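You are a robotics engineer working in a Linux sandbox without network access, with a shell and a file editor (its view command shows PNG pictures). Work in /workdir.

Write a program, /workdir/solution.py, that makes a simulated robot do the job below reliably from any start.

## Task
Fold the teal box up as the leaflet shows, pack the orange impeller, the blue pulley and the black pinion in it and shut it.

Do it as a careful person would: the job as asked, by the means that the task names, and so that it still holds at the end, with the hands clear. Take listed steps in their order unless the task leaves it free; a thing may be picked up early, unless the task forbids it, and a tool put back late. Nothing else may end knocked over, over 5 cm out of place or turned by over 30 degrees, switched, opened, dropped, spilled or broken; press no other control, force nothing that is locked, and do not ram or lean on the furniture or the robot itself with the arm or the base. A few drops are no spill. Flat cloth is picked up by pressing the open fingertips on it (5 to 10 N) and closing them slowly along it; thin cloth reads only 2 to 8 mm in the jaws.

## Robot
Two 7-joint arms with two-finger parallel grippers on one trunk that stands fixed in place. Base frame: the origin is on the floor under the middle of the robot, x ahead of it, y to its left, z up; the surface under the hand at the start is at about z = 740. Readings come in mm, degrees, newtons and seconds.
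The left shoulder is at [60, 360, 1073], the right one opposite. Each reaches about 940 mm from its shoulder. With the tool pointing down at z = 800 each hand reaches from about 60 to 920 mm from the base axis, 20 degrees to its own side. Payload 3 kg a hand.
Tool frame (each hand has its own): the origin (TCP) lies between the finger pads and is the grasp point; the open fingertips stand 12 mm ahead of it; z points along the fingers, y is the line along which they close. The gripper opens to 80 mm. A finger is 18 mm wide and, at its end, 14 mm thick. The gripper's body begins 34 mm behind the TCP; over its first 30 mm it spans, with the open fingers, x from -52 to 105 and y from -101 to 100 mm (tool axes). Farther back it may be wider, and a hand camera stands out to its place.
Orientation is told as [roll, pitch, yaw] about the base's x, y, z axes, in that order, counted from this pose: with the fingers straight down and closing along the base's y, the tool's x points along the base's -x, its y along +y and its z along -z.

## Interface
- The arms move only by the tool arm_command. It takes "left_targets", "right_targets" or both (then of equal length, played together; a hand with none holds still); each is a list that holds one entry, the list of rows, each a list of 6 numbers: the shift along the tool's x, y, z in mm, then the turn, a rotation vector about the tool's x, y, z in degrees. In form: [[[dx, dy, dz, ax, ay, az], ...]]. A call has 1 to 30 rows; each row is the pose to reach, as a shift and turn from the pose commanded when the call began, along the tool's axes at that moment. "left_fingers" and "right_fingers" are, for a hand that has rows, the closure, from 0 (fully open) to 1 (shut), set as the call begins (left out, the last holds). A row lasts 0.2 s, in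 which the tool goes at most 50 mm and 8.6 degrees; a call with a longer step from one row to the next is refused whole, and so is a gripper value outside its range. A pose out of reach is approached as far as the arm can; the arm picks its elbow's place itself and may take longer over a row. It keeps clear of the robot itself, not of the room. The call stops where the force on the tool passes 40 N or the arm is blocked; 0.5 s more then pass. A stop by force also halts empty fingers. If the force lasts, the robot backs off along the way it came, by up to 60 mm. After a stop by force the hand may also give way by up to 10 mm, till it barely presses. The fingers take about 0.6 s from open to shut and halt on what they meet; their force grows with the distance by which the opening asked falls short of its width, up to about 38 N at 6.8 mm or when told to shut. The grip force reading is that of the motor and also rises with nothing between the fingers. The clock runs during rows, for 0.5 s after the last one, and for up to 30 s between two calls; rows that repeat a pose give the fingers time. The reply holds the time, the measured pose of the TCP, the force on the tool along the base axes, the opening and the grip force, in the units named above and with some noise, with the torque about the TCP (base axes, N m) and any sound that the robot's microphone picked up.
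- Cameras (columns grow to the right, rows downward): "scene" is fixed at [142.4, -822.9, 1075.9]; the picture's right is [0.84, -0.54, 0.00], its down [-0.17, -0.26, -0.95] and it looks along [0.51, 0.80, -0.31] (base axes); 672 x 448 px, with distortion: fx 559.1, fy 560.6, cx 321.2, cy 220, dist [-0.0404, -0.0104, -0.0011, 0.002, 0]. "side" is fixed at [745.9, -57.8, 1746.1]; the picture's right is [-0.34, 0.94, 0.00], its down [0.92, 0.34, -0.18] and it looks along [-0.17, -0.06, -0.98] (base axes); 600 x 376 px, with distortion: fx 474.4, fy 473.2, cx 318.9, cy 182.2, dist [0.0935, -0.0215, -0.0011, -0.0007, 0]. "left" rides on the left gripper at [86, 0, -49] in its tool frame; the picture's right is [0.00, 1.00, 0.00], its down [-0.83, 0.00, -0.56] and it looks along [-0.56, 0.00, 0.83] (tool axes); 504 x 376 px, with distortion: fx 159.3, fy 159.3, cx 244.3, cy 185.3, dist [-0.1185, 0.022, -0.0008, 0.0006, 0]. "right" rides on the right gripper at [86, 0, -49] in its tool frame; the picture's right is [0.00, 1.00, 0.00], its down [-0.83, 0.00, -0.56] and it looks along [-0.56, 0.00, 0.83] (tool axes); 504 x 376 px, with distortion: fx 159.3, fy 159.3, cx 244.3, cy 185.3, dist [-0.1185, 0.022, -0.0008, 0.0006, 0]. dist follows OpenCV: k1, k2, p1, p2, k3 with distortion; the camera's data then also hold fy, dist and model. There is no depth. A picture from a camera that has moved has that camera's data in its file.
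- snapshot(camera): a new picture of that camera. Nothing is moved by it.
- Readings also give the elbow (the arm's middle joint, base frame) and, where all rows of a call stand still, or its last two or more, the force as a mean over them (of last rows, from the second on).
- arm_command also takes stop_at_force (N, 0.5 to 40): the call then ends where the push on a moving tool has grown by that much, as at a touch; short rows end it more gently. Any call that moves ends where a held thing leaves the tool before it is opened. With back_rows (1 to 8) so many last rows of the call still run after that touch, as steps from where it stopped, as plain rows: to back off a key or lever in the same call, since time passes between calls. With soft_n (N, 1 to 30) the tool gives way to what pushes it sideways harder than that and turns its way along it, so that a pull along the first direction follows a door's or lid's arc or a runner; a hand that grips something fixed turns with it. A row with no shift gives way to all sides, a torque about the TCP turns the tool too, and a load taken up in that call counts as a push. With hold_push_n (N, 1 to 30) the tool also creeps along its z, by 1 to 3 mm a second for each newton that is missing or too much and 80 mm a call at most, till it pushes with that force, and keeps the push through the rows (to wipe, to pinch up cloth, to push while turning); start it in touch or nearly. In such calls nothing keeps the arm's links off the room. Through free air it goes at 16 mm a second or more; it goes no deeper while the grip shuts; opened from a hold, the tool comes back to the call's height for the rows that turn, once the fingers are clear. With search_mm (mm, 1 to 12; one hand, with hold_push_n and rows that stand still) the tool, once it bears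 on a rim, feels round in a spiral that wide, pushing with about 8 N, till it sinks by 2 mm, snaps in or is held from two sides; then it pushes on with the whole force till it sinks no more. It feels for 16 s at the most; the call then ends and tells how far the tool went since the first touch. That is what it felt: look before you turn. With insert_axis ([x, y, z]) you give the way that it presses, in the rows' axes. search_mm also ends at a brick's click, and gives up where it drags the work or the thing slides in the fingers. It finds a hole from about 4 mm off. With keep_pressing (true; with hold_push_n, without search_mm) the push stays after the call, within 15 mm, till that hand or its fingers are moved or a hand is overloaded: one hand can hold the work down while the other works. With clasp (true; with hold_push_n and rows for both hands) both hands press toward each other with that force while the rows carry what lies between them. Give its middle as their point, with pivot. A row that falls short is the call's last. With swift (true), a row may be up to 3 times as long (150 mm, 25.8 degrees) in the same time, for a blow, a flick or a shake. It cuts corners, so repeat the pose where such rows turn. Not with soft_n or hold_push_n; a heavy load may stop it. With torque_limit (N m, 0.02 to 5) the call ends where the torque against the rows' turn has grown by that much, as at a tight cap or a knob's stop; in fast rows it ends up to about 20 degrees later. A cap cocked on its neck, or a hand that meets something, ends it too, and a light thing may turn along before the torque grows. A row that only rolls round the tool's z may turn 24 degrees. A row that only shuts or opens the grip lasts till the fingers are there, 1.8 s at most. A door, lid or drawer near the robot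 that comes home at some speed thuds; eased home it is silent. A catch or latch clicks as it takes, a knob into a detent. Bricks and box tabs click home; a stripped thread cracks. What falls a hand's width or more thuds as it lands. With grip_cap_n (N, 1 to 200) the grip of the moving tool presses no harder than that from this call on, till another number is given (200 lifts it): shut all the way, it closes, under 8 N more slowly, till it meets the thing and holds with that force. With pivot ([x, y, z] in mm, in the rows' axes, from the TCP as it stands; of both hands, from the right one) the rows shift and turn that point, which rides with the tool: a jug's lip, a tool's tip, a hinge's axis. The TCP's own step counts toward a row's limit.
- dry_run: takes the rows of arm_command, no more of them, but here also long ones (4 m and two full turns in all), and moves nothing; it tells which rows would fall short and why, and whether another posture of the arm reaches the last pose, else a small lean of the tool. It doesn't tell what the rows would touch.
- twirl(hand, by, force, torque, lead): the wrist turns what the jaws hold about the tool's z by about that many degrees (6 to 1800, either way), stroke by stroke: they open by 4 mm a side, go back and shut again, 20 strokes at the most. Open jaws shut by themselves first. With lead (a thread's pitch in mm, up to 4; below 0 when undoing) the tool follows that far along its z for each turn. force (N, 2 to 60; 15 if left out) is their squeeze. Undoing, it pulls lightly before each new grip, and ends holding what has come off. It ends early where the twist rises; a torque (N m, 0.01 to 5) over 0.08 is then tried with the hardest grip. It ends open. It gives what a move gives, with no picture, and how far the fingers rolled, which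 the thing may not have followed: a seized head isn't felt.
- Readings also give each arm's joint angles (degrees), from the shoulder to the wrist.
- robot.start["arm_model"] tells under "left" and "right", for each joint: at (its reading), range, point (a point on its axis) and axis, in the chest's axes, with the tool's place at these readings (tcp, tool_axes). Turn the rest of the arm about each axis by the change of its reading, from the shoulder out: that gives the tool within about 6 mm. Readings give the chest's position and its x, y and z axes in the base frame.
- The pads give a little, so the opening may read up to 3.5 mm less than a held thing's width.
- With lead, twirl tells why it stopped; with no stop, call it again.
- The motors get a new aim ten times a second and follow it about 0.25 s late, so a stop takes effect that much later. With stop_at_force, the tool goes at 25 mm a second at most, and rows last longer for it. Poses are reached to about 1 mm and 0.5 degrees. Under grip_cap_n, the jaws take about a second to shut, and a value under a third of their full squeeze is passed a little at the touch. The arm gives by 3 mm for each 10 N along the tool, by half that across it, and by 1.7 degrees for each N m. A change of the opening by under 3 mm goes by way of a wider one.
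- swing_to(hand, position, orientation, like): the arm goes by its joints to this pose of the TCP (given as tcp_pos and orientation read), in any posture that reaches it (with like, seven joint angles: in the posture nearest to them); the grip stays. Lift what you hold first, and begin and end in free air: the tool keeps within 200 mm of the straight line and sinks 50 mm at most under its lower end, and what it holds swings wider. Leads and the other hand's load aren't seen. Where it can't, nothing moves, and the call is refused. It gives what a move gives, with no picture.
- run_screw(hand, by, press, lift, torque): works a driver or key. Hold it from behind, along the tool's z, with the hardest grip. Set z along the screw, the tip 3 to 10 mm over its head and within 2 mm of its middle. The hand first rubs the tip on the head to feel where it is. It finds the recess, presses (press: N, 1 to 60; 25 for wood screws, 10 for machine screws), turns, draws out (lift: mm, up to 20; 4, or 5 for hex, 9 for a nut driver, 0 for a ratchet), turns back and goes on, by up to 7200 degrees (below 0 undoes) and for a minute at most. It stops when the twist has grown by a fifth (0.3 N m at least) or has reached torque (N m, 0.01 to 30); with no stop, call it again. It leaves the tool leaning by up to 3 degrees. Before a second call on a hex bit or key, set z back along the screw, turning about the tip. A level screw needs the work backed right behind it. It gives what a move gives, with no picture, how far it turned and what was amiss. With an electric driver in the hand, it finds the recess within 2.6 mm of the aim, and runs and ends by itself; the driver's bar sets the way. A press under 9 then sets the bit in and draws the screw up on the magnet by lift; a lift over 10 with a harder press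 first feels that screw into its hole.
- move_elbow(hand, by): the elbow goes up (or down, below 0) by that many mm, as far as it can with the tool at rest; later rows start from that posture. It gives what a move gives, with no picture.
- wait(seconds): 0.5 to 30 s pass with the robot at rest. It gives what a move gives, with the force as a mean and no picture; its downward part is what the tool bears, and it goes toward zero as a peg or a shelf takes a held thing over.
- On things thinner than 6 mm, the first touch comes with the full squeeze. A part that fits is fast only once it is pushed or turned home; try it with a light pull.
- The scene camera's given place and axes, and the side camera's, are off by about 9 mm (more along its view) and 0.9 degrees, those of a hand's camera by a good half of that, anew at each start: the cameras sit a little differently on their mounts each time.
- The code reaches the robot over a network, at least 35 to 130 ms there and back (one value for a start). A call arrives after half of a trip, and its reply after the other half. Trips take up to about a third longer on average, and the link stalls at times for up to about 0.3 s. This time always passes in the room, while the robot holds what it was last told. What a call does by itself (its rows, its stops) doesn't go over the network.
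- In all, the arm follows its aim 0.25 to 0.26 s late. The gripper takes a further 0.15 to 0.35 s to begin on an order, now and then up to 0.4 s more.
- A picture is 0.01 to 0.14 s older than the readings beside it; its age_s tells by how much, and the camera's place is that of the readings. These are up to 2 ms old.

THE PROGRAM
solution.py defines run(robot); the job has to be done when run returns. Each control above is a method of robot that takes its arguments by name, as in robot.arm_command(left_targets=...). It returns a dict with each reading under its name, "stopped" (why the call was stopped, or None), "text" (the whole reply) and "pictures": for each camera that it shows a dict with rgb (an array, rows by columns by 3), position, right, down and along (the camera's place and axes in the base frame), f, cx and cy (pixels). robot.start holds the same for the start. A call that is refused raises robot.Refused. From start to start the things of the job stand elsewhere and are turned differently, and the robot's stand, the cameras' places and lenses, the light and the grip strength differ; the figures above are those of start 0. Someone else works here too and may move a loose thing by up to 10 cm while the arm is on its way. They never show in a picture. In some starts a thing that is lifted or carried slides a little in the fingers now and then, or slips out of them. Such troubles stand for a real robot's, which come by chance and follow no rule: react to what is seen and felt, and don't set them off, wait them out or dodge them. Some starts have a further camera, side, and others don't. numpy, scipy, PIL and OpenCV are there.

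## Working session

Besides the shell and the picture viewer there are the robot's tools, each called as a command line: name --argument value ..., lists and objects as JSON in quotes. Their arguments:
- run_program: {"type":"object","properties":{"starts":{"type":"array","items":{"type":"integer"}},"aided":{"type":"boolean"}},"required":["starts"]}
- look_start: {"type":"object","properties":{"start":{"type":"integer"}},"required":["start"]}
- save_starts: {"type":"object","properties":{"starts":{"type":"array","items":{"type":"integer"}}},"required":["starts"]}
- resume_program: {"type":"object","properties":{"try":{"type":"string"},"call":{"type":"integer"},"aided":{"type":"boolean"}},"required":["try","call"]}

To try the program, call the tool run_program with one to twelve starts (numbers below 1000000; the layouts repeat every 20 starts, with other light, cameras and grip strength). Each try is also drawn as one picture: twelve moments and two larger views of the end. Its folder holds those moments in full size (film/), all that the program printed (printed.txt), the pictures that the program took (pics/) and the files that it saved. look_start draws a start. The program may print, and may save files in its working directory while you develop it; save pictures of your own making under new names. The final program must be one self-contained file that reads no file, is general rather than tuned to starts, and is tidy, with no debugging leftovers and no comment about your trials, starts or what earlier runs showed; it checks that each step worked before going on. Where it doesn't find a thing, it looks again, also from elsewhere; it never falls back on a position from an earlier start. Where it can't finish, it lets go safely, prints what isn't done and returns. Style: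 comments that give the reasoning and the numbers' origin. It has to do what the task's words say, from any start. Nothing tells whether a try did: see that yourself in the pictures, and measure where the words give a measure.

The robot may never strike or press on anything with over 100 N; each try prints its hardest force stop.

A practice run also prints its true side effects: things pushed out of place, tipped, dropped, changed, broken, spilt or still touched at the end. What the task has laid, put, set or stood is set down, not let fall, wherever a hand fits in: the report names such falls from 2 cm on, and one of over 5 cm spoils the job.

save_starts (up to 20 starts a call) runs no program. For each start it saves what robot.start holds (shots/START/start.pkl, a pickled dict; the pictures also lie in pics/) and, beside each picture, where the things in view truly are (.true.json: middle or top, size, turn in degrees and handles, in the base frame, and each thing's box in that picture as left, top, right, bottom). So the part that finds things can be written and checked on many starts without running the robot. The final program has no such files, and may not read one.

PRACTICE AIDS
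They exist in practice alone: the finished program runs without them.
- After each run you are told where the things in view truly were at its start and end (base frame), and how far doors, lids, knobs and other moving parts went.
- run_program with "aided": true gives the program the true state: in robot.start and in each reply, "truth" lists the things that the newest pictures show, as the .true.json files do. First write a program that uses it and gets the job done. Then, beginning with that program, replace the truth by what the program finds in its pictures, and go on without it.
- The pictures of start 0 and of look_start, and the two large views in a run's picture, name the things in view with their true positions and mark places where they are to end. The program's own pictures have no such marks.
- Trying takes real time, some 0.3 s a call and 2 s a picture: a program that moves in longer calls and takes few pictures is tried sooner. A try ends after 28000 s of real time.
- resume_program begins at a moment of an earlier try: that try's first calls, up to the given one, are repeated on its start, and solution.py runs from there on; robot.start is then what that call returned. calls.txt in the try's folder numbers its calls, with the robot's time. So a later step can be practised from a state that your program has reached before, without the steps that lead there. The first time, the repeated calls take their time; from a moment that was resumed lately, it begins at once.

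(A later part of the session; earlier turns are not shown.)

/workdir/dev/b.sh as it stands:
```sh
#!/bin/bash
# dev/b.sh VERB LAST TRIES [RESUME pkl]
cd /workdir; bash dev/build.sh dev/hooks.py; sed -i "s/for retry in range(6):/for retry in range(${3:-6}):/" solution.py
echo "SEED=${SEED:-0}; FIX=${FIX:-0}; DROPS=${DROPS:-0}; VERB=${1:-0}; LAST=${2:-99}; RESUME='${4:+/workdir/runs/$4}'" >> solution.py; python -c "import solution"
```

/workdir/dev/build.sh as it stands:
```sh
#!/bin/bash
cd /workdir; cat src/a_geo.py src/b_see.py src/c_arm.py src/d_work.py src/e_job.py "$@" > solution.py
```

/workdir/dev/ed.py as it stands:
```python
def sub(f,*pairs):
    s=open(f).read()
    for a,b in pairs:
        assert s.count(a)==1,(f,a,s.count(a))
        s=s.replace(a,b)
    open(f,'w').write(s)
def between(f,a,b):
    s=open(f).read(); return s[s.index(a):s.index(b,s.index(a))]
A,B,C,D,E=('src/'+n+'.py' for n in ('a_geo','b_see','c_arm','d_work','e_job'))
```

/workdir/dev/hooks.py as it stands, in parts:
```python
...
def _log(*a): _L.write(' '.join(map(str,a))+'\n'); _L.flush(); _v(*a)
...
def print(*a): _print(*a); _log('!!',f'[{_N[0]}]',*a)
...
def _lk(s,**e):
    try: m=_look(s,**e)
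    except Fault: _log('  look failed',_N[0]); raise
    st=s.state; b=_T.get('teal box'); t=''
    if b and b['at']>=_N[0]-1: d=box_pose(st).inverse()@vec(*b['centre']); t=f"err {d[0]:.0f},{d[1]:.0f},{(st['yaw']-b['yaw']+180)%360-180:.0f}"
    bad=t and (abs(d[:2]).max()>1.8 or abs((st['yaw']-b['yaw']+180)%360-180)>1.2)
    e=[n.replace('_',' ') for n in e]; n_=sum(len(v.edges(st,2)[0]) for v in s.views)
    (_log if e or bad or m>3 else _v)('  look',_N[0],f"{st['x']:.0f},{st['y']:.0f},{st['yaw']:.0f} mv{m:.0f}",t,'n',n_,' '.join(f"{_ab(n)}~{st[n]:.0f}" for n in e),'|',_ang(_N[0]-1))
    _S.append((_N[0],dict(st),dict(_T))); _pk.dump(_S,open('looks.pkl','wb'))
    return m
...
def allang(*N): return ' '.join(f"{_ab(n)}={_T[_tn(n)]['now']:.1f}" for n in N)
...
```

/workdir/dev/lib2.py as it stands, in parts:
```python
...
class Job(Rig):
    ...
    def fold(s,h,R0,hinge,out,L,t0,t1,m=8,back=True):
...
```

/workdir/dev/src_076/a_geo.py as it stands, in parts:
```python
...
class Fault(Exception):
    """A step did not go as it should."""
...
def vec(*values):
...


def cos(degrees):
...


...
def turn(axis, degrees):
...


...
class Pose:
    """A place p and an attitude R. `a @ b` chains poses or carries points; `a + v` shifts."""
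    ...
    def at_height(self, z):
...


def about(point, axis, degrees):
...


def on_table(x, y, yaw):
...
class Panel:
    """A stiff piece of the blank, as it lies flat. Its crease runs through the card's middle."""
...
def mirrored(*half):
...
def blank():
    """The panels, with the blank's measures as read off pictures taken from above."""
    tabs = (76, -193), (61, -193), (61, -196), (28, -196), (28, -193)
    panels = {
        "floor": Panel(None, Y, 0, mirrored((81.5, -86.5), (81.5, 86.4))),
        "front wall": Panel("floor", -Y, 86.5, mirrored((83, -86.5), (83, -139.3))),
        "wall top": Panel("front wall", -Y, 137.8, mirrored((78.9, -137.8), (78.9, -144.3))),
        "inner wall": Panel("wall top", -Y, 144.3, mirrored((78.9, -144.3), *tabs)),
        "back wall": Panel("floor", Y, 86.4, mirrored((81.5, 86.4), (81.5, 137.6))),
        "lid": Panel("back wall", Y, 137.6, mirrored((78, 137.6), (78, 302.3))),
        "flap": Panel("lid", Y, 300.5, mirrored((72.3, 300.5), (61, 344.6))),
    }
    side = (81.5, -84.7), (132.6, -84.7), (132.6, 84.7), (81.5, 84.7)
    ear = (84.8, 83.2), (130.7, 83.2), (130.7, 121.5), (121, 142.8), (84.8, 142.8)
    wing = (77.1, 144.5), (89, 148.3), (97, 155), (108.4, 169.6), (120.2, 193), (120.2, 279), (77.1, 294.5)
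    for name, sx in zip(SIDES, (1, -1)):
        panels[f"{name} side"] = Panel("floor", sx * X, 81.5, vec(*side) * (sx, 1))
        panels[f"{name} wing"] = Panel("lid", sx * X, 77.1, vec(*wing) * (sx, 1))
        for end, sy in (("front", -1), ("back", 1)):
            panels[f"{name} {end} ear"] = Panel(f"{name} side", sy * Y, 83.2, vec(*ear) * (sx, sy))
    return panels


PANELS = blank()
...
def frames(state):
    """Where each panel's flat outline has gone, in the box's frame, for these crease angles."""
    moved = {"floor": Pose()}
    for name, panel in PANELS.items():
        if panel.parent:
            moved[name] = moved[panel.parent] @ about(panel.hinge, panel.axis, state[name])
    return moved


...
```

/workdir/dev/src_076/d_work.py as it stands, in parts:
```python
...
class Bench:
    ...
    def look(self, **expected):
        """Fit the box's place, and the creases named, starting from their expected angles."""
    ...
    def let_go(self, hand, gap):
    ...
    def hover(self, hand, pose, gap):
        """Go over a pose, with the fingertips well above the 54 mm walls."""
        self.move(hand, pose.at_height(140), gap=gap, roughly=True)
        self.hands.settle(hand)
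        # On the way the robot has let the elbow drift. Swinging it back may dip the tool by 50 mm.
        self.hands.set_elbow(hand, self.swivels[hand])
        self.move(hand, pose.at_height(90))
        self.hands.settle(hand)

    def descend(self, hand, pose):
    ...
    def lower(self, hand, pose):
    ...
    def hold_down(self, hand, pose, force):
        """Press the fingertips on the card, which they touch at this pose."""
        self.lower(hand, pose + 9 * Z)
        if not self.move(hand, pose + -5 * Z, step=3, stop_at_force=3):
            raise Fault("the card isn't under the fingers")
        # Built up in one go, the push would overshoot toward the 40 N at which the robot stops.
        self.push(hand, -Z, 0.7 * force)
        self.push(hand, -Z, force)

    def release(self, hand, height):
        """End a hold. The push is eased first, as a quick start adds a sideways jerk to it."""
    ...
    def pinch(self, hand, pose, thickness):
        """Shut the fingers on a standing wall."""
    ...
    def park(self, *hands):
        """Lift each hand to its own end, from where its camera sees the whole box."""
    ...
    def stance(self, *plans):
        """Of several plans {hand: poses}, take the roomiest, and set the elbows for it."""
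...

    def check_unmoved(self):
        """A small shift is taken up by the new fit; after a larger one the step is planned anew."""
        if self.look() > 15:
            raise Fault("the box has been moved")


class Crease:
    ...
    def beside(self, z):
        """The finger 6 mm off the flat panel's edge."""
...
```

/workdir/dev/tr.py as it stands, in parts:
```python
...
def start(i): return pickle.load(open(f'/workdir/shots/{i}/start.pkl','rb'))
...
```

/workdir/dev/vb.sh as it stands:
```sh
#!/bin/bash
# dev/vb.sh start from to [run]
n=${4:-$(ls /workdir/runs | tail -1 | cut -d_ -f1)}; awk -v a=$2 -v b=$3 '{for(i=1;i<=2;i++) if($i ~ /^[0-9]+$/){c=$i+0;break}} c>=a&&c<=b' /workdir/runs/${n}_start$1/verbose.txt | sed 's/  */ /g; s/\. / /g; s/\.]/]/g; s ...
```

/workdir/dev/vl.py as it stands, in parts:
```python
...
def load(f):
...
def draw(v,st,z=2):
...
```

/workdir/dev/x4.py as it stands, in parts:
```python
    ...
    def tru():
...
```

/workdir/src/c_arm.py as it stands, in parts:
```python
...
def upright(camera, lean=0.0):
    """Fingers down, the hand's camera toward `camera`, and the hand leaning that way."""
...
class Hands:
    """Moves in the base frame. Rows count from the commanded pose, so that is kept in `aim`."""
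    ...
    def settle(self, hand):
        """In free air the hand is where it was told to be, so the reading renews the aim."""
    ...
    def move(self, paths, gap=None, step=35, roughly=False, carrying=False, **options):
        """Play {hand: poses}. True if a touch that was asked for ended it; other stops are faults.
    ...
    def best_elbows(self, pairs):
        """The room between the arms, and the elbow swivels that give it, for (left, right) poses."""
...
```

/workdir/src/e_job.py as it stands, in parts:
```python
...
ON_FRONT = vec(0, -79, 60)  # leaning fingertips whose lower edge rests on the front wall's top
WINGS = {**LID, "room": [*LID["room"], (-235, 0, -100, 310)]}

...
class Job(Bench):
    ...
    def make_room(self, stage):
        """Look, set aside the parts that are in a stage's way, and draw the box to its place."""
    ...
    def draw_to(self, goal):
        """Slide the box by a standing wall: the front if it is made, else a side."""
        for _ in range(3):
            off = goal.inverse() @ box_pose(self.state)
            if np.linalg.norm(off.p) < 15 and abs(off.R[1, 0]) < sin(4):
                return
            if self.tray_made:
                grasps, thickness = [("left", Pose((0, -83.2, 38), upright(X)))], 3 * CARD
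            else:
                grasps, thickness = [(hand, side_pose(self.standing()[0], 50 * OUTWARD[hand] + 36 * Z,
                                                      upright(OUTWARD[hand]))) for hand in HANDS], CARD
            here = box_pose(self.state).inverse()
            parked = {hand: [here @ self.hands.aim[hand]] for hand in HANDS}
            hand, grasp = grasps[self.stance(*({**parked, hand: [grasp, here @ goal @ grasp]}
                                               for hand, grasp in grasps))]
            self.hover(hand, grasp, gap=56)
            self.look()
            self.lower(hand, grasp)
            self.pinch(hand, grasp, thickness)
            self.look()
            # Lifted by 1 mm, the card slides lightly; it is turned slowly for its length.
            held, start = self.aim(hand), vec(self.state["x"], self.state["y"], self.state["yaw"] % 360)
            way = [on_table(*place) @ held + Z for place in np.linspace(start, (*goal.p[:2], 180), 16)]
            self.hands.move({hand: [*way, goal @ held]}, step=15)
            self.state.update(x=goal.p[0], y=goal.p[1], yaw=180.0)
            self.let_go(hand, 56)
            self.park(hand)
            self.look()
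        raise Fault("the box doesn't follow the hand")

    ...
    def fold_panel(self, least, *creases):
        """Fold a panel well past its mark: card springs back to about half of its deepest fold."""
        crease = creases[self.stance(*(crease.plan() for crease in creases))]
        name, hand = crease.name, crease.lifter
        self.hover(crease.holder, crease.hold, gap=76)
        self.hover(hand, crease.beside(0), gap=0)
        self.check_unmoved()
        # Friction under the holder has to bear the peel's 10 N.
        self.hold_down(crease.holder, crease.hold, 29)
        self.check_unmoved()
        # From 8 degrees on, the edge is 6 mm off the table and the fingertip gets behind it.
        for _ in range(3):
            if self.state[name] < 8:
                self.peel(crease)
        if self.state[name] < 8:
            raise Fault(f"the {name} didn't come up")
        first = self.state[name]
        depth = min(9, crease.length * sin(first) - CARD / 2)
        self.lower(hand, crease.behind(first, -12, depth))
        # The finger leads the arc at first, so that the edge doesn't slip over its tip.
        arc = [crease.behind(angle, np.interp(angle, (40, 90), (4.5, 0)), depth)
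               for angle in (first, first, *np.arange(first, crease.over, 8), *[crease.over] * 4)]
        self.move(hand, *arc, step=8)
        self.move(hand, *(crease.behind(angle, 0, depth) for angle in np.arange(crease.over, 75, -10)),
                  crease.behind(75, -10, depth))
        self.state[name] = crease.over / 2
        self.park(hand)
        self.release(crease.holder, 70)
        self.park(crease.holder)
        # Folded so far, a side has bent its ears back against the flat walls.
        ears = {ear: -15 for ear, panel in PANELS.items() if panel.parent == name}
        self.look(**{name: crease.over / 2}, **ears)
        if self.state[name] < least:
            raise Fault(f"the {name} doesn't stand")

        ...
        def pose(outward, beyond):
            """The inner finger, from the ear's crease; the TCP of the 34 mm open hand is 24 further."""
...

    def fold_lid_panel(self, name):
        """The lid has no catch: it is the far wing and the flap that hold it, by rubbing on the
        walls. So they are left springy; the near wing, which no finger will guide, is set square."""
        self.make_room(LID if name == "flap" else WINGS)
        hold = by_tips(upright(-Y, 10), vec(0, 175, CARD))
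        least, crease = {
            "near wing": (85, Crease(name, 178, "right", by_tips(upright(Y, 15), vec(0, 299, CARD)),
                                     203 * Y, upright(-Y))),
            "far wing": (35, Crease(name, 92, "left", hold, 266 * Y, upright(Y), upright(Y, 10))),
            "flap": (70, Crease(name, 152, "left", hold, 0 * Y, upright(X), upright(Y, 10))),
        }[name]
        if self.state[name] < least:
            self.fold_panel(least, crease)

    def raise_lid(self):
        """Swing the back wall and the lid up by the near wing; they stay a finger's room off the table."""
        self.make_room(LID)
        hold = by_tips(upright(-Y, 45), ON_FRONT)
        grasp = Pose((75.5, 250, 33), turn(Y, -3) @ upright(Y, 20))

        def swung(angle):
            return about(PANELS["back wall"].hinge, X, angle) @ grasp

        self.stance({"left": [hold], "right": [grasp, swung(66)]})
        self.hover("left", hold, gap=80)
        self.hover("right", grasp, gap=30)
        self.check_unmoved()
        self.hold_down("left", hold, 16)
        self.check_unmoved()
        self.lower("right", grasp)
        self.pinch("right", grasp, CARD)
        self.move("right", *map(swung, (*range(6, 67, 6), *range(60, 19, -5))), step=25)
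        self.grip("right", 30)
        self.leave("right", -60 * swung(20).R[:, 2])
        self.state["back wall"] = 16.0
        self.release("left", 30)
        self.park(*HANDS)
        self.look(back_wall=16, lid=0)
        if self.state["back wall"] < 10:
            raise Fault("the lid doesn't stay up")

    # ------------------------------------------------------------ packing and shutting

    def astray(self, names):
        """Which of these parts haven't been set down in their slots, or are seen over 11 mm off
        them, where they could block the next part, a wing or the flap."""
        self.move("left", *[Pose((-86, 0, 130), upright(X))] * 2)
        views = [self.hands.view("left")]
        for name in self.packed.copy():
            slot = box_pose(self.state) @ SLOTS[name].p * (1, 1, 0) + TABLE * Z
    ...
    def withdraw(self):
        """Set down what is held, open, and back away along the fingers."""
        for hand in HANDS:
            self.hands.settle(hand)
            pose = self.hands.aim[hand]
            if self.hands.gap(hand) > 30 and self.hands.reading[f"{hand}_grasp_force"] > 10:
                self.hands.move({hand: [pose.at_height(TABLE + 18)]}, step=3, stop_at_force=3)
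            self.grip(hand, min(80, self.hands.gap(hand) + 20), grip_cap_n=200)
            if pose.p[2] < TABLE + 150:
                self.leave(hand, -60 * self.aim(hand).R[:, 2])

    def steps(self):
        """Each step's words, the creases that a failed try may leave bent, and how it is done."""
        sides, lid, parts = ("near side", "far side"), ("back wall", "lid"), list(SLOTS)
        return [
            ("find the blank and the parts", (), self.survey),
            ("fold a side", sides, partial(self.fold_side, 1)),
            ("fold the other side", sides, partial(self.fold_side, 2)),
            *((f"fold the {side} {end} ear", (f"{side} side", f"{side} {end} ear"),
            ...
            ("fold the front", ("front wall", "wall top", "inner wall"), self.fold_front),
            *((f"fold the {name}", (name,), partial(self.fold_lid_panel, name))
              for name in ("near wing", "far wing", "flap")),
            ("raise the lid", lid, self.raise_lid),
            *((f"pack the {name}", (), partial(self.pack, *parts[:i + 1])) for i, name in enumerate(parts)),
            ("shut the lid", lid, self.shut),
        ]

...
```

```bash
cd /workdir; cp -r src dev/src_079; python3 - <<'EOF'
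exec(open('dev/ed.py').read())
sub(A,('''        "floor": Panel(None, Y, 0, mirrored((81.5, -86.5), (81.5, 86.4))),''','''        "floor": Panel(None, -Y, -86.4, mirrored((81.5, -86.5), (81.5, 86.4))),'''),
('''"back wall": Panel("floor", Y, 86.4,''','''"back wall": Panel(None, Y, 86.4,'''),
('''    """The panels, with the blank's measures as read off pictures taken from above."""''',
'''    """The panels, with the blank's measures as read off pictures taken from above. The crease
    between floor and back wall always lies on the table, and either of them may tip up round it."""'''),
('''    moved = {"floor": Pose()}
    for name, panel in PANELS.items():
        if panel.parent:
            moved[name] = moved[panel.parent] @ about(panel.hinge, panel.axis, state[name])
''','''    moved = {}
    for name, panel in PANELS.items():
        moved[name] = moved.get(panel.parent, Pose()) @ about(panel.hinge, panel.axis, state[name])
'''))
sub(D,('''        self.move(hand, pose.at_height(140), gap=gap, roughly=True)
''','''        height = max(90, pose.p[2] + 22)
        self.move(hand, pose.at_height(height + 50), gap=gap, roughly=True)
'''),
('''        self.move(hand, pose.at_height(90))
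        self.hands.settle(hand)
''','''        self.move(hand, pose.at_height(height))
        self.hands.settle(hand)
'''),
('''    def check_unmoved(self):
        """A small shift is taken up by the new fit; after a larger one the step is planned anew."""
        if self.look() > 15:
''','''    def seesaw(self):
        """Tray and lid weigh much the same: where one lies flat, the bent crease lifts the other.
        Note that they have changed roles, and give the angle of the one that is up."""
        state = self.state
        state["floor"], state["back wall"] = state["back wall"], state["floor"]
        return {name: state[name] for name in ("floor", "back wall") if state[name]}

    def check_unmoved(self, **expected):
        """A small shift is taken up by the new fit; after a larger one the step is planned anew."""
        if self.look(**expected) > 15:
'''))
sub(E,('''        self.hover(crease.holder, crease.hold, gap=76)
        self.hover(hand, crease.beside(0), gap=0)
        self.check_unmoved()
        # Friction under the holder has to bear the peel's 10 N.
        self.hold_down(crease.holder, crease.hold, 29)
        self.check_unmoved()
''','''        # A lid that is up is met in the air, and taken down to the table for the time of the fold.
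        over = Pose(frames(self.state)[PANELS[name].parent] @ crease.hold.p + 9 * Z, crease.hold.R)
        self.hover(crease.holder, over, gap=76)
        self.hover(hand, crease.beside(0), gap=0)
        self.check_unmoved()
        self.lower(crease.holder, over)
        tipped = self.seesaw()
        # Friction under the holder has to bear the peel's 10 N.
        self.hold_down(crease.holder, crease.hold, 29)
        self.check_unmoved(**tipped)
'''),
('''        self.release(crease.holder, 70)
        self.park(crease.holder)
''','''        self.release(crease.holder, 9)
        self.move(crease.holder, over + 10 * Z, step=8)
        tipped = self.seesaw()
        self.park(crease.holder)
'''),
('''        self.look(**{name: crease.over / 2}, **ears)''','''        self.look(**{name: crease.over / 2}, **ears, **tipped)'''),
('''                grasps, thickness = [("left", Pose((0, -83.2, 38), upright(X)))], 3 * CARD''','''                grasps, thickness = [("left", BY_FRONT)], 3 * CARD'''),
('''WINGS = {**LID''','''BY_FRONT = Pose((0, -83.2, 38), upright(X))  # the grasp on the finished front wall
WINGS = {**LID'''),
(between(E,'    def raise_lid','    # ------------------------------------------------------------ packing'),''),
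('''    def fold_lid_panel(self, name):''','''    def raise_lid(self):
        """No finger gets under the lid. So the tray is rolled over the back wall's crease, while the
        table bears the lid; as the tray is set down again, back wall and lid come up."""
        self.make_room(WINGS)
        floor, aside = PANELS["floor"], PARK["left"] + -90 * Y
        roll = [about(floor.hinge, floor.axis, angle) @ BY_FRONT for angle in range(0, ROLL + 1, 5)]
        self.move("left", aside)
        self.stance({"left": [aside], "right": [roll[0], roll[-1]]})
        self.hover("right", BY_FRONT, gap=56)
        self.check_unmoved()
        self.lower("right", BY_FRONT)
        self.pinch("right", BY_FRONT, 3 * CARD)
        self.move("right", *roll, roll[-1], step=20)
        tru(self, "left"); _log("ROLLED", allang("back wall", "lid", "front wall", "wall top"), _T["teal box"])
        self.move("right", *roll[::-1], step=20)
        self.let_go("right", 56)
        self.park(*HANDS)
        self.look(back_wall=18, lid=0)
        if self.state["back wall"] < 10:
            raise Fault("the lid doesn't stay up")

    def fold_lid_panel(self, name):'''),
('''            *((f"fold the {name}", (name,), partial(self.fold_lid_panel, name))
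              for name in ("near wing", "far wing", "flap")),
            ("raise the lid", lid, self.raise_lid),
''','''            ("raise the back wall and the lid", lid, self.raise_lid),
            *((f"fold the {name}", ("back wall", name), partial(self.fold_lid_panel, name))
              for name in ("near wing", "far wing", "flap")),
'''),
('''        """Set down what is held, open, and back away along the fingers."""
''','''        """Set down what is held, open, and back away along the fingers."""
        if self.state["floor"]:
            self.seesaw()
'''),
('''WINGS = {**LID''','''ROLL = 75
WINGS = {**LID'''))
sub(D,('''        self.lower(hand, pose + 9 * Z)
        if not self.move''','''        self.lower(hand, pose + 9 * Z)
        if not self.move'''))
EOF
grep -n "hold_down" src/*.py
cat > dev/t26.py <<'E'
import pickle,sys
for f in 'a_geo b_see c_arm d_work e_job'.split(): exec(open(f'src/{f}.py').read())
st=pickle.load(open('shots/0/start.pkl','rb'))
class R: start=st
H=Hands(R)
for x in (430,470,520,560,600):
  for y in (-90,-50,0):
    B=on_table(x,y,180); f=PANELS['floor']; out=[]
    for ang in (0,40,75,85):
        g=B@about(f.hinge,f.axis,ang)@BY_FRONT
        out.append(np.round(H.best_elbows([(B@(PARK['left']+-90*Y),g)])))
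    print(x,y,out,np.round(H.best_elbows([(B@(PARK['left']+-90*Y),B@about(f.hinge,f.axis,a)@BY_FRONT) for a in (0,75)])))
E
python3 dev/t26.py
```

```text
src/d_work.py:80:    def hold_down(self, hand, pose, force):
src/e_job.py:329:        self.hold_down(crease.holder, crease.hold, 29)
src/e_job.py:562:        self.hold_down("left", hold, 24)
430 -90 [array([60.,  0.,  0.]), array([60.,  0.,  0.]), array([60.,  0.,  0.]), array([60.,  0.,  0.])] [60.  0.  0.]
430 -50 [array([60.,  0.,  0.]), array([60.,  0.,  0.]), array([60.,  0.,  0.]), array([60.,  0.,  0.])] [60.  0.  0.]
430 0 [array([60.,  0.,  0.]), array([60.,  0.,  0.]), array([60.,  0.,  0.]), array([60.,  0.,  0.])] [60.  0.  0.]
470 -90 [array([60.,  0.,  0.]), array([60.,  0.,  0.]), array([60.,  0.,  0.]), array([60.,  0.,  0.])] [60.  0.  0.]
470 -50 [array([60.,  0.,  0.]), array([60.,  0.,  0.]), array([60.,  0.,  0.]), array([60.,  0.,  0.])] [60.  0.  0.]
470 0 [array([60.,  0.,  0.]), array([60.,  0.,  0.]), array([60.,  0.,  0.]), array([60.,  0.,  0.])] [60.  0.  0.]
520 -90 [array([60.,  0.,  0.]), array([60.,  0.,  0.]), array([60.,  0.,  0.]), array([60.,  0.,  0.])] [60.  0.  0.]
520 -50 [array([60.,  0.,  0.]), array([60.,  0.,  0.]), array([60.,  0.,  0.]), array([60.,  0.,  0.])] [60.  0.  0.]
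520 0 [array([60.,  0.,  0.]), array([60.,  0.,  0.]), array([60.,  0.,  0.]), array([60.,  0.,  0.])] [60.  0.  0.]
560 -90 [array([60.,  0.,  0.]), array([60.,  0.,  0.]), array([60.,  0.,  0.]), array([60.,  0.,  0.])] [60.  0.  0.]
560 -50 [array([60.,  0.,  0.]), array([60.,  0.,  0.]), array([60.,  0.,  0.]), array([60.,  0.,  0.])] [60.  0.  0.]
560 0 [array([60.,  0.,  0.]), array([60.,  0.,  0.]), array([60.,  0.,  0.]), array([60.,  0.,  0.])] [60.  0.  0.]
600 -90 [array([60.,  0.,  0.]), array([60.,  0.,  0.]), array([60.,  0.,  0.]), array([60.,  0.,  0.])] [60.  0.  0.]
600 -50 [array([60.,  0.,  0.]), array([60.,  0.,  0.]), array([60.,  0.,  0.]), array([60.,  0.,  0.])] [60.  0.  0.]
600 0 [array([60.,  0.,  0.]), array([60.,  0.,  0.]), array([60.,  0.,  0.]), array([60.,  0.,  0.])] [60.  0.  0.]
```

```bash
cd /workdir; python3 - <<'EOF'
exec(open('dev/ed.py').read())
sub(E,('''        self.lower(crease.holder, over)
        tipped = self.seesaw()
''','''        self.lower(crease.holder, over)
        self.move(crease.holder, crease.hold + 9 * Z, step=5, stop_at_force=7)
        tipped = self.seesaw()
'''))
sub('dev/hooks.py',('''{(st['yaw']-b['yaw']+180)%360-180:.0f}"
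''','''{(st['yaw']-b['yaw']+180)%360-180:.0f}"+(f" TIP{b['tilt']}" if b['tilt'] else '')
'''))
EOF
bash dev/b.sh 0 15 2 072_start154/step8.pkl
```

```text
(no output)
```

resume_program --try "072_start154" --call 296 --aided true

```text
start 154: the program ran to its end; ended at 988 s after 320 calls; force stops 0; side effects: none; picture: runs/080_start154/film.png
truly, at the start (base frame, mm): teal box middle [628.0, -177.0, 742.0], turned 165.0 degrees; orange impeller middle [483.0, 95.0, 752.0], turned -8.0 degrees; teal box inside top [627.0, -178.0, 743.0], turned 165.0 degrees; blue pulley middle [779.0, 44.0, 753.0], turned -33.0 degrees; black pinion middle [683.0, 104.0, 753.0], turned 117.0 degrees; teal box right back ear middle [495.0, -256.0, 742.0], turned to -0.0 degrees (shut 90.0, open 0.0); teal box right lid wing middle [475.0, -366.0, 741.0], turned to 0.0 degrees (shut 90.0, open 0.0); teal box back wall middle [598.0, -285.0, 742.0], turned to -0.1 degrees (shut 90.0, open 0.0); teal box lid middle [570.0, -388.0, 741.0], turned to 0.1 degrees (shut 90.0, open 0.0); teal box right side middle [524.0, -149.0, 742.0], turned to -0.0 degrees (shut 90.0, open 0.0); teal box lid flap middle [543.0, -487.0, 741.0], turned to -0.0 degrees (shut 90.0, open 0.0); teal box left lid wing middle [662.0, -417.0, 741.0], turned to 0.0 degrees (shut 90.0, open 0.0); teal box left back ear middle [701.0, -313.0, 742.0], turned to -0.0 degrees (shut 90.0, open 0.0); teal box left side middle [731.0, -205.0, 742.0], turned to -0.0 degrees (shut 90.0, open 0.0); teal box right front ear middle [554.0, -40.0, 742.0], turned to 0.0 degrees (shut 90.0, open 0.0); teal box front wall middle [657.0, -69.0, 742.0], turned to 0.0 degrees (shut 90.0,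 open 0.0)
truly, at the end (base frame, mm): teal box middle [529.0, -52.0, 741.0], turned 177.0 degrees; orange impeller middle [563.0, -67.0, 755.0], turned -11.0 degrees; teal box inside top [529.0, -54.0, 743.0], turned 177.0 degrees; blue pulley middle [530.0, -21.0, 756.0], turned -126.0 degrees; black pinion middle [494.0, -69.0, 756.0], turned 128.0 degrees; teal box wall top middle [534.0, 31.0, 793.0], turned to 79.1 degrees (shut 90.0, open 0.0); teal box front wall middle [534.0, 34.0, 767.0], turned to 89.6 degrees (shut 90.0, open 0.0); teal box inner wall middle [533.0, 27.0, 769.0], turned to 99.9 degrees (shut 90.0, open 0.0); teal box right front ear middle [481.0, 34.0, 767.0], turned to 89.6 degrees (shut 90.0, open 0.0); teal box lid flap middle [533.0, 24.0, 765.0], turned to 88.5 degrees (shut 90.0, open 0.0); teal box left front ear middle [586.0, 28.0, 767.0], turned to 89.6 degrees (shut 90.0, open 0.0); teal box back wall middle [524.0, -138.0, 767.0], turned to 90.5 degrees (shut 90.0, open 0.0); teal box lid middle [528.0, -57.0, 789.0], turned to 91.8 degrees (shut 90.0, open 0.0); teal box left back ear middle [577.0, -137.0, 767.0], turned to 93.1 degrees (shut 90.0, open 0.0); teal box right side middle [447.0, -47.0, 767.0], turned to 89.5 degrees (shut 90.0, open 0.0); teal box left lid wing middle [606.0, -59.0, 769.0], turned to 87.9 degrees (shut 90.0, open 0.0)
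truly, parts that move: teal box right back ear turns from 90 (shut) to 0 (open) degrees: -0 at the start, -37.3 to 172.1 on the way, 91.1 at the end; teal box right lid wing turns from 90 (shut) to 0 (open) degrees: 0 at the start, -4.8 to 172 on the way, 93 at the end; teal box back wall turns from 90 (shut) to 0 (open) degrees: -0.1 at the start, -0.4 to 90.6 on the way, 90.5 at the end; teal box lid turns from 90 (shut) to 0 (open) degrees: 0.1 at the start, -2.8 to 91.8 on the way, 91.8 at the end; teal box right side turns from 90 (shut) to 0 (open) degrees: -0 at the start, -0 to 149.7 on the way, 89.5 at the end; teal box lid flap turns from 90 (shut) to 0 (open) degrees: -0 at the start, -0 to 154.5 on the way, 88.5 at the end; teal box left lid wing turns from 90 (shut) to 0 (open) degrees: 0 at the start, 0 to 92.3 on the way, 87.9 at the end; teal box left back ear turns from 90 (shut) to 0 (open) degrees: -0 at the start, -28.1 to 172.1 on the way, 93.1 at the end
Trying to fold the near wing: the near wing didn't come up
ALL STEPS DONE
```

```bash
cd /workdir; cat runs/080_start154/log.txt | cut -c1-260
```

```text
#8 raise the back wall and the lid call 296 t=459
ROLLED bw=73.3 lid=0.0 fw=90.5 wt=80.4 {'name': 'teal box', 'centre': [516.0, -120.0, 824.0], 'size': [163.0, 173.0, 3.0], 'yaw': 178.0, 'tilt': 73, 'foot_top_z': [741.0, 908.0], 'at': 310}
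  look 317 518,-52,178 mv2 err -0,1,-0 n 266 bw~23 lid~-2 | 
#9 fold the near wing call 317 t=491
  look 339 517,-42,180 mv10 err -1,16,2 TIP19 n 97 floor~94 | 
  look 348 524,-42,179 mv7 err 1,17,2 TIP19 n 73 nw~-1 | 
  look 357 523,-43,179 mv1 err -0,15,2 TIP19 n 75 nw~-0 | 
  look 366 523,-42,179 mv0 err 1,16,2 TIP19 n 77 nw~-1 | 
!! [366] Trying to fold the near wing: the near wing didn't come up
  look 375 522,-53,177 mv11 err -0,1,0 n 496 bw~20 nw~-4 | 
  locate 380 impeller [ -74 -244] true [ -73 -244   12] t0 
  aside impeller [609. 187. 740.] lean 0
   to [624. 188. 740.]
  look 409 517,-46,180 mv9 err -4,13,3 TIP18 n 96 floor~22 | 
  look 417 525,-47,179 mv8 err -4,12,3 TIP16 n 78 nw~22 | 
  look 430 527,-54,176 mv7 err -0,1,-1 n 339 nw~94 bw~18 | 
#10 fold the far wing call 430 t=670
  look 449 526,-55,176 mv2 err -1,4,-1 TIP18 n 130 floor~15 | 
  look 458 530,-54,176 mv4 err 2,6,-0 TIP18 n 59 fw~32 | 
  look 471 528,-55,176 mv3 err -0,0,0 n 335 fw~44 bw~19 | 
#11 fold the flap call 471 t=728
  look 492 528,-55,176 mv2 err -1,6,0 TIP18 n 158 floor~17 | 
  look 501 528,-55,176 mv1 err -1,5,0 TIP18 n 83 flap~32 | 
  look 514 528,-57,176 mv1 err -0,-1,-0 n 353 flap~81 bw~19 | 
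#12 pack the impeller call 514 t=796
  locate 522 impeller [ -78 -250] true [ -79 -250   12] t0 
#13 pack the pinion call 534 t=836
  locate 542 pinion [-141 -195] true [-142 -194   13] t0 
#14 pack the pulley call 554 t=877
  locate 562 pulley [-243 -117] true [-243 -118   13] t0 
#15 shut the lid call 574 t=921
  look 578 528,-56,176 mv0 err -0,-0,-0 n 339 bw~20 lid~-3 | 
  look 603 528,-57,176 mv1 err -2,-0,-0 n 129 lid~74 | 
  look 613 528,-52,176 mv5 err -1,-0,-1 n 397  | 
  look 615 528,-52,176 mv0 err -1,-1,-1 n 418 bw~91 lid~89 | 
end 616 987.6
```

```bash
cd /workdir; cat dev/t10.py; ls runs/080_start154/pics | grep png | tr '\n' ' '; bash dev/vb.sh 154 318 348 080
```

```text
# offline re-look: python dev/t10.py run call k=v ... (draws dev/v/a.png)
exec(open('dev/vl.py').read())
import pickle
def tn(n): return 'teal box '+n.replace('near','right').replace('far','left').replace('t wing','t lid wing').replace('flap','lid flap')
def pair(run,call):
    C=[int(l.split()[0]) for l in open(f'runs/{run}/calls.txt') if 'snapshot' in l]; F=sorted(f for f in glob.glob(f'runs/{run}/pics/*.png') if '/000_' not in f); k=C.index(call)
    return [load(F[k-1]),load(F[k])]
def relook(run,call,exp,off=None,show=True):
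    S=pickle.load(open(f'runs/{run}/looks.pkl','rb')); i=[k for k,s in enumerate(S) if s[0]==call][0]
    st=dict(S[i][1]); T=S[i][2]
    for n in PANELS:
        if tn(n) in T: st[n]=T[tn(n)]['now']
    st.update({k:S[max(i-1,0)][1][k] for k in PLACE})
    if off is not None: st['x']+=off[0]; st['y']+=off[1]; st['yaw']+=off[2]
    V=pair(run,call)
    guess={**st,**exp}; free={**PLACE,**dict.fromkeys(exp,15.)}; t=time.time()
    s,n=min((fit(V,f,free) for f in (guess,search(V,guess,free))),key=lambda f:misfit(V,f[0],guess))
    b=T['teal box']; d=box_pose(s).inverse()@vec(*b['centre'])
    print(run,call,'err',d[:2],'%.1f'%((s['yaw']-b['yaw']+180)%360-180),'n',n,'mis',misfit(V,s,s),{k:(round(s[k]),T.get(tn(k),{}).get('now')) for k in exp},'%.1fs'%(time.time()-t))
    if show: cv2.imwrite('dev/v/a.png',np.hstack([draw(v,s)[:540] for v in V]))
    return s
if __name__=='__main__' and len(sys.argv)>2:
    relook(sys.argv[1],int(sys.argv[2]),{a.split('=')[0].replace('_',' '):float(a.split('=')[1]) for a in sys.argv[3:]})
339_right.png 341_left.png 342_right.png 347_left.png 348_right.png 353_left.png 360_left.png 361_right.png 363_left.png 364_right.png 372_left.png 373_right.png 383_left.png 384_right.png 392_left.png 393_right.png 402_left.png 403_right.png 411_left.png 412_right.png 421_left.png 422_right.png 424_left.png 425_right.png 427_left.png 446_left.png 447_right.png 457_left.png 458_right.png 465_left.png 466_right.png 479_left.png 480_right.png 482_left.png 483_right.png 488_left.png 489_right.png 498_left.png 499_right.png 508_left.png 509_right.png 521_left.png 522_right.png 524_left.png 525_right.png 533_left.png 534_right.png 543_left.png 544_right.png 552_left.png 553_right.png 566_left.png 567_right.png 569_left.png 570_right.png 573_left.png 575_left.png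 588_left.png 591_left.png 592_right.png 594_left.png 596_left.png 609_left.png 612_left.png 613_right.png 615_left.png 617_left.png 630_left.png 633_left.png 634_right.png 640_left.png 641_right.png 647_left.png 648_right.png 659_left.png 660_right.png 669_left.png 670_right.png 671_left.png 672_right.png  318 l 1 [9 -199.4 170.1] F [-1 1 0] g 30.2 
 look 320 518,-52,178 mv0 err -0,1,-0 n 262 | 
 322 r 2 [0.7 281.7 176.5] F [1 0 0] g 75.4 
 324 r 2 [2.4 280.2 123 ] F [-1 0 1] g 75.4 
 325 l 13 [135.6 201.3 138.2] F [0 -1 0] g 0.1 GAP 13 sw 11 42
 327 l 2 [139.4 202.3 90.6] F [-1 0 1] g 0.1 GAP 15 sw 1 42
 look 329 519,-53,177 mv1 err 1,0,-1 n 249 | 
 330 r 1 [-1.4 283.8 123.2] F [0 -1 1] g 75.4 GAP 19 sw 1 43
 331 r 5 S [-1.8 284.2 102.7] F [0 0 1] g 75.4 GAP 17 sw 1 42
 332 r 17 S [-1.1 305.2 25.5] F [-1 0 0] g 75.4 bw=20 lid=-2 GAP 45 sw 1 40
 333 r 1 [-1 305.3 25.3] F [1 0 0] g 75.4 
 334 r 1 S [-1 305.4 25.3] F [0 1 0] g 75.4 
 335 r 5 S [-1.6 305.3 17.2] F [0 1 1] g 75.4 touch 
 336 r 9 HKI [-1.7 305.2 16.7] F [2 2 20] g 75.4 
 337 r 9 HKI [-1.8 305.2 16.5] F [3 2 29] g 75.4 
 look 339 517,-42,180 mv10 err -1,16,2 TIP19 n 97 floor~94 | 
 340 l 1 [140.3 202.8 89.4] F [0 0 0] g 0.1 other 30 
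 341 l 15 S [139.8 202.5 17.9] F [1 0 0] g 0.1 other 29 
 342 l 5 S [140.6 202.6 11.9] F [0 1 0] g 0.1 touch other 30 
 343 l 1 [140.2 203.6 12.5] F [2 -1 0] g 0.1 other 30 GAP 44 sw 2 40
 344 l 9 [126.1 202.7 13.1] F [0 0 4] g 0.1 other 28 nw=-5 
 345 l 12 [109.6 203.1 45.3] F [-1 1 0] g 0.1 other 29 nw=-2 
 346 l 2 [145 205.1 46.1] F [0 0 0] g 0.1 other 29 
 look 348 524,-42,179 mv7 err 1,17,2 TIP19 n 73 nw~-1 | 
```

```bash
cd /workdir; head -5 runs/080_start154/calls.txt; cat > dev/t27.py <<'E'
exec(open('dev/vl.py').read())
import pickle
def tn(n): return 'teal box '+n.replace('near','right').replace('far','left').replace('t wing','t lid wing').replace('flap','lid flap')
def pair(run,call):
    C=[int(l.split()[0]) for l in open(f'runs/{run}/calls.txt') if 'snapshot' in l]; F=sorted(f for f in glob.glob(f'runs/{run}/pics/*.png') if '/000_' not in f)
    k=C.index(call)-len(C)
    return [load(F[k-1]),load(F[k])]
def true_state(run,call):
    S=pickle.load(open(f'runs/{run}/looks.pkl','rb')); i=[k for k,s in enumerate(S) if s[0]==call][0]
    st=dict(S[i][1]); T=S[i][2]; b=T['teal box']
    for n in PANELS:
        if tn(n) in T: st[n]=T[tn(n)]['now']
    st['floor']=b['tilt']
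    if b['tilt']: st['back wall']=0; st['lid']=0
    c=vec(*b['centre'])-turn(Z,b['yaw'])@(86.4*(1-cos(b['tilt']))*Y); st.update(x=c[0],y=c[1],yaw=b['yaw'])
    return st,S[i][1],S[i-1][1]
if __name__=='__main__' and len(sys.argv)>2:
    rows=[]
    for c in map(int,sys.argv[2:]):
        st,got,_=true_state(sys.argv[1],c); V=pair(sys.argv[1],c); print([v.f for v in V])
        rows.append(np.hstack([draw(v,st)[:540] for v in V]))
    cv2.imwrite('dev/v/a.png',cv2.resize(np.vstack(rows),None,fx=.75,fy=.75,interpolation=cv2.INTER_AREA))
E
python3 dev/t27.py 080_start154 339 449 492
```

```text
1 0.1 s snapshot
2 0.2 s snapshot
3 4.0 s arm_command
4 4.1 s snapshot
5 4.2 s snapshot[ WARN:0@0.618] global loadsave.cpp:275 findDecoder imread_('runs/080_start154/pics/000_left.png'): can't open/read file: check file path/integrity
Traceback (most recent call last):
  File "/workdir/dev/t27.py", line 20, in <module>
    st,got,_=true_state(sys.argv[1],c); V=pair(sys.argv[1],c); print([v.f for v in V])
                                          ~~~~^^^^^^^^^^^^^^^
  File "/workdir/dev/t27.py", line 7, in pair
    return [load(F[k-1]),load(F[k])]
            ~~~~^^^^^^^^
  File "<string>", line 6, in load
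TypeError: 'NoneType' object is not subscriptable
```

View /workdir/dev/v/a.png

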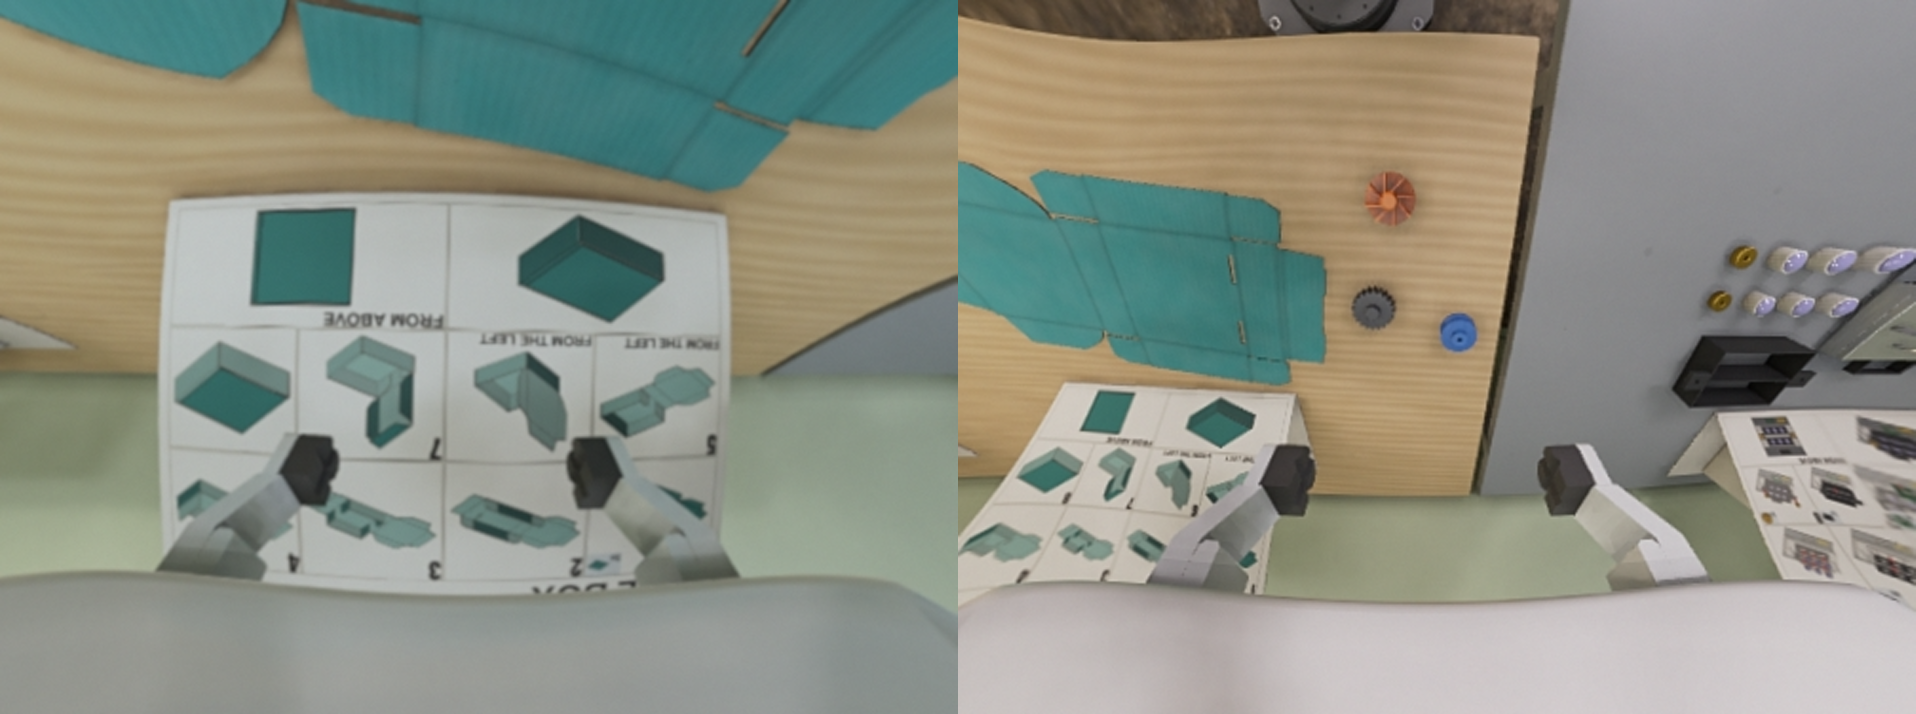

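```bash
cd /workdir; cp runs/072_start154/pics/000_{left,right}.png runs/080_start154/pics/; python3 dev/t27.py 080_start154 339 449 492
```

```text
['runs/080_start154/pics/383_left.png', 'runs/080_start154/pics/384_right.png']
['runs/080_start154/pics/498_left.png', 'runs/080_start154/pics/499_right.png']
['runs/080_start154/pics/543_left.png', 'runs/080_start154/pics/544_right.png']
```

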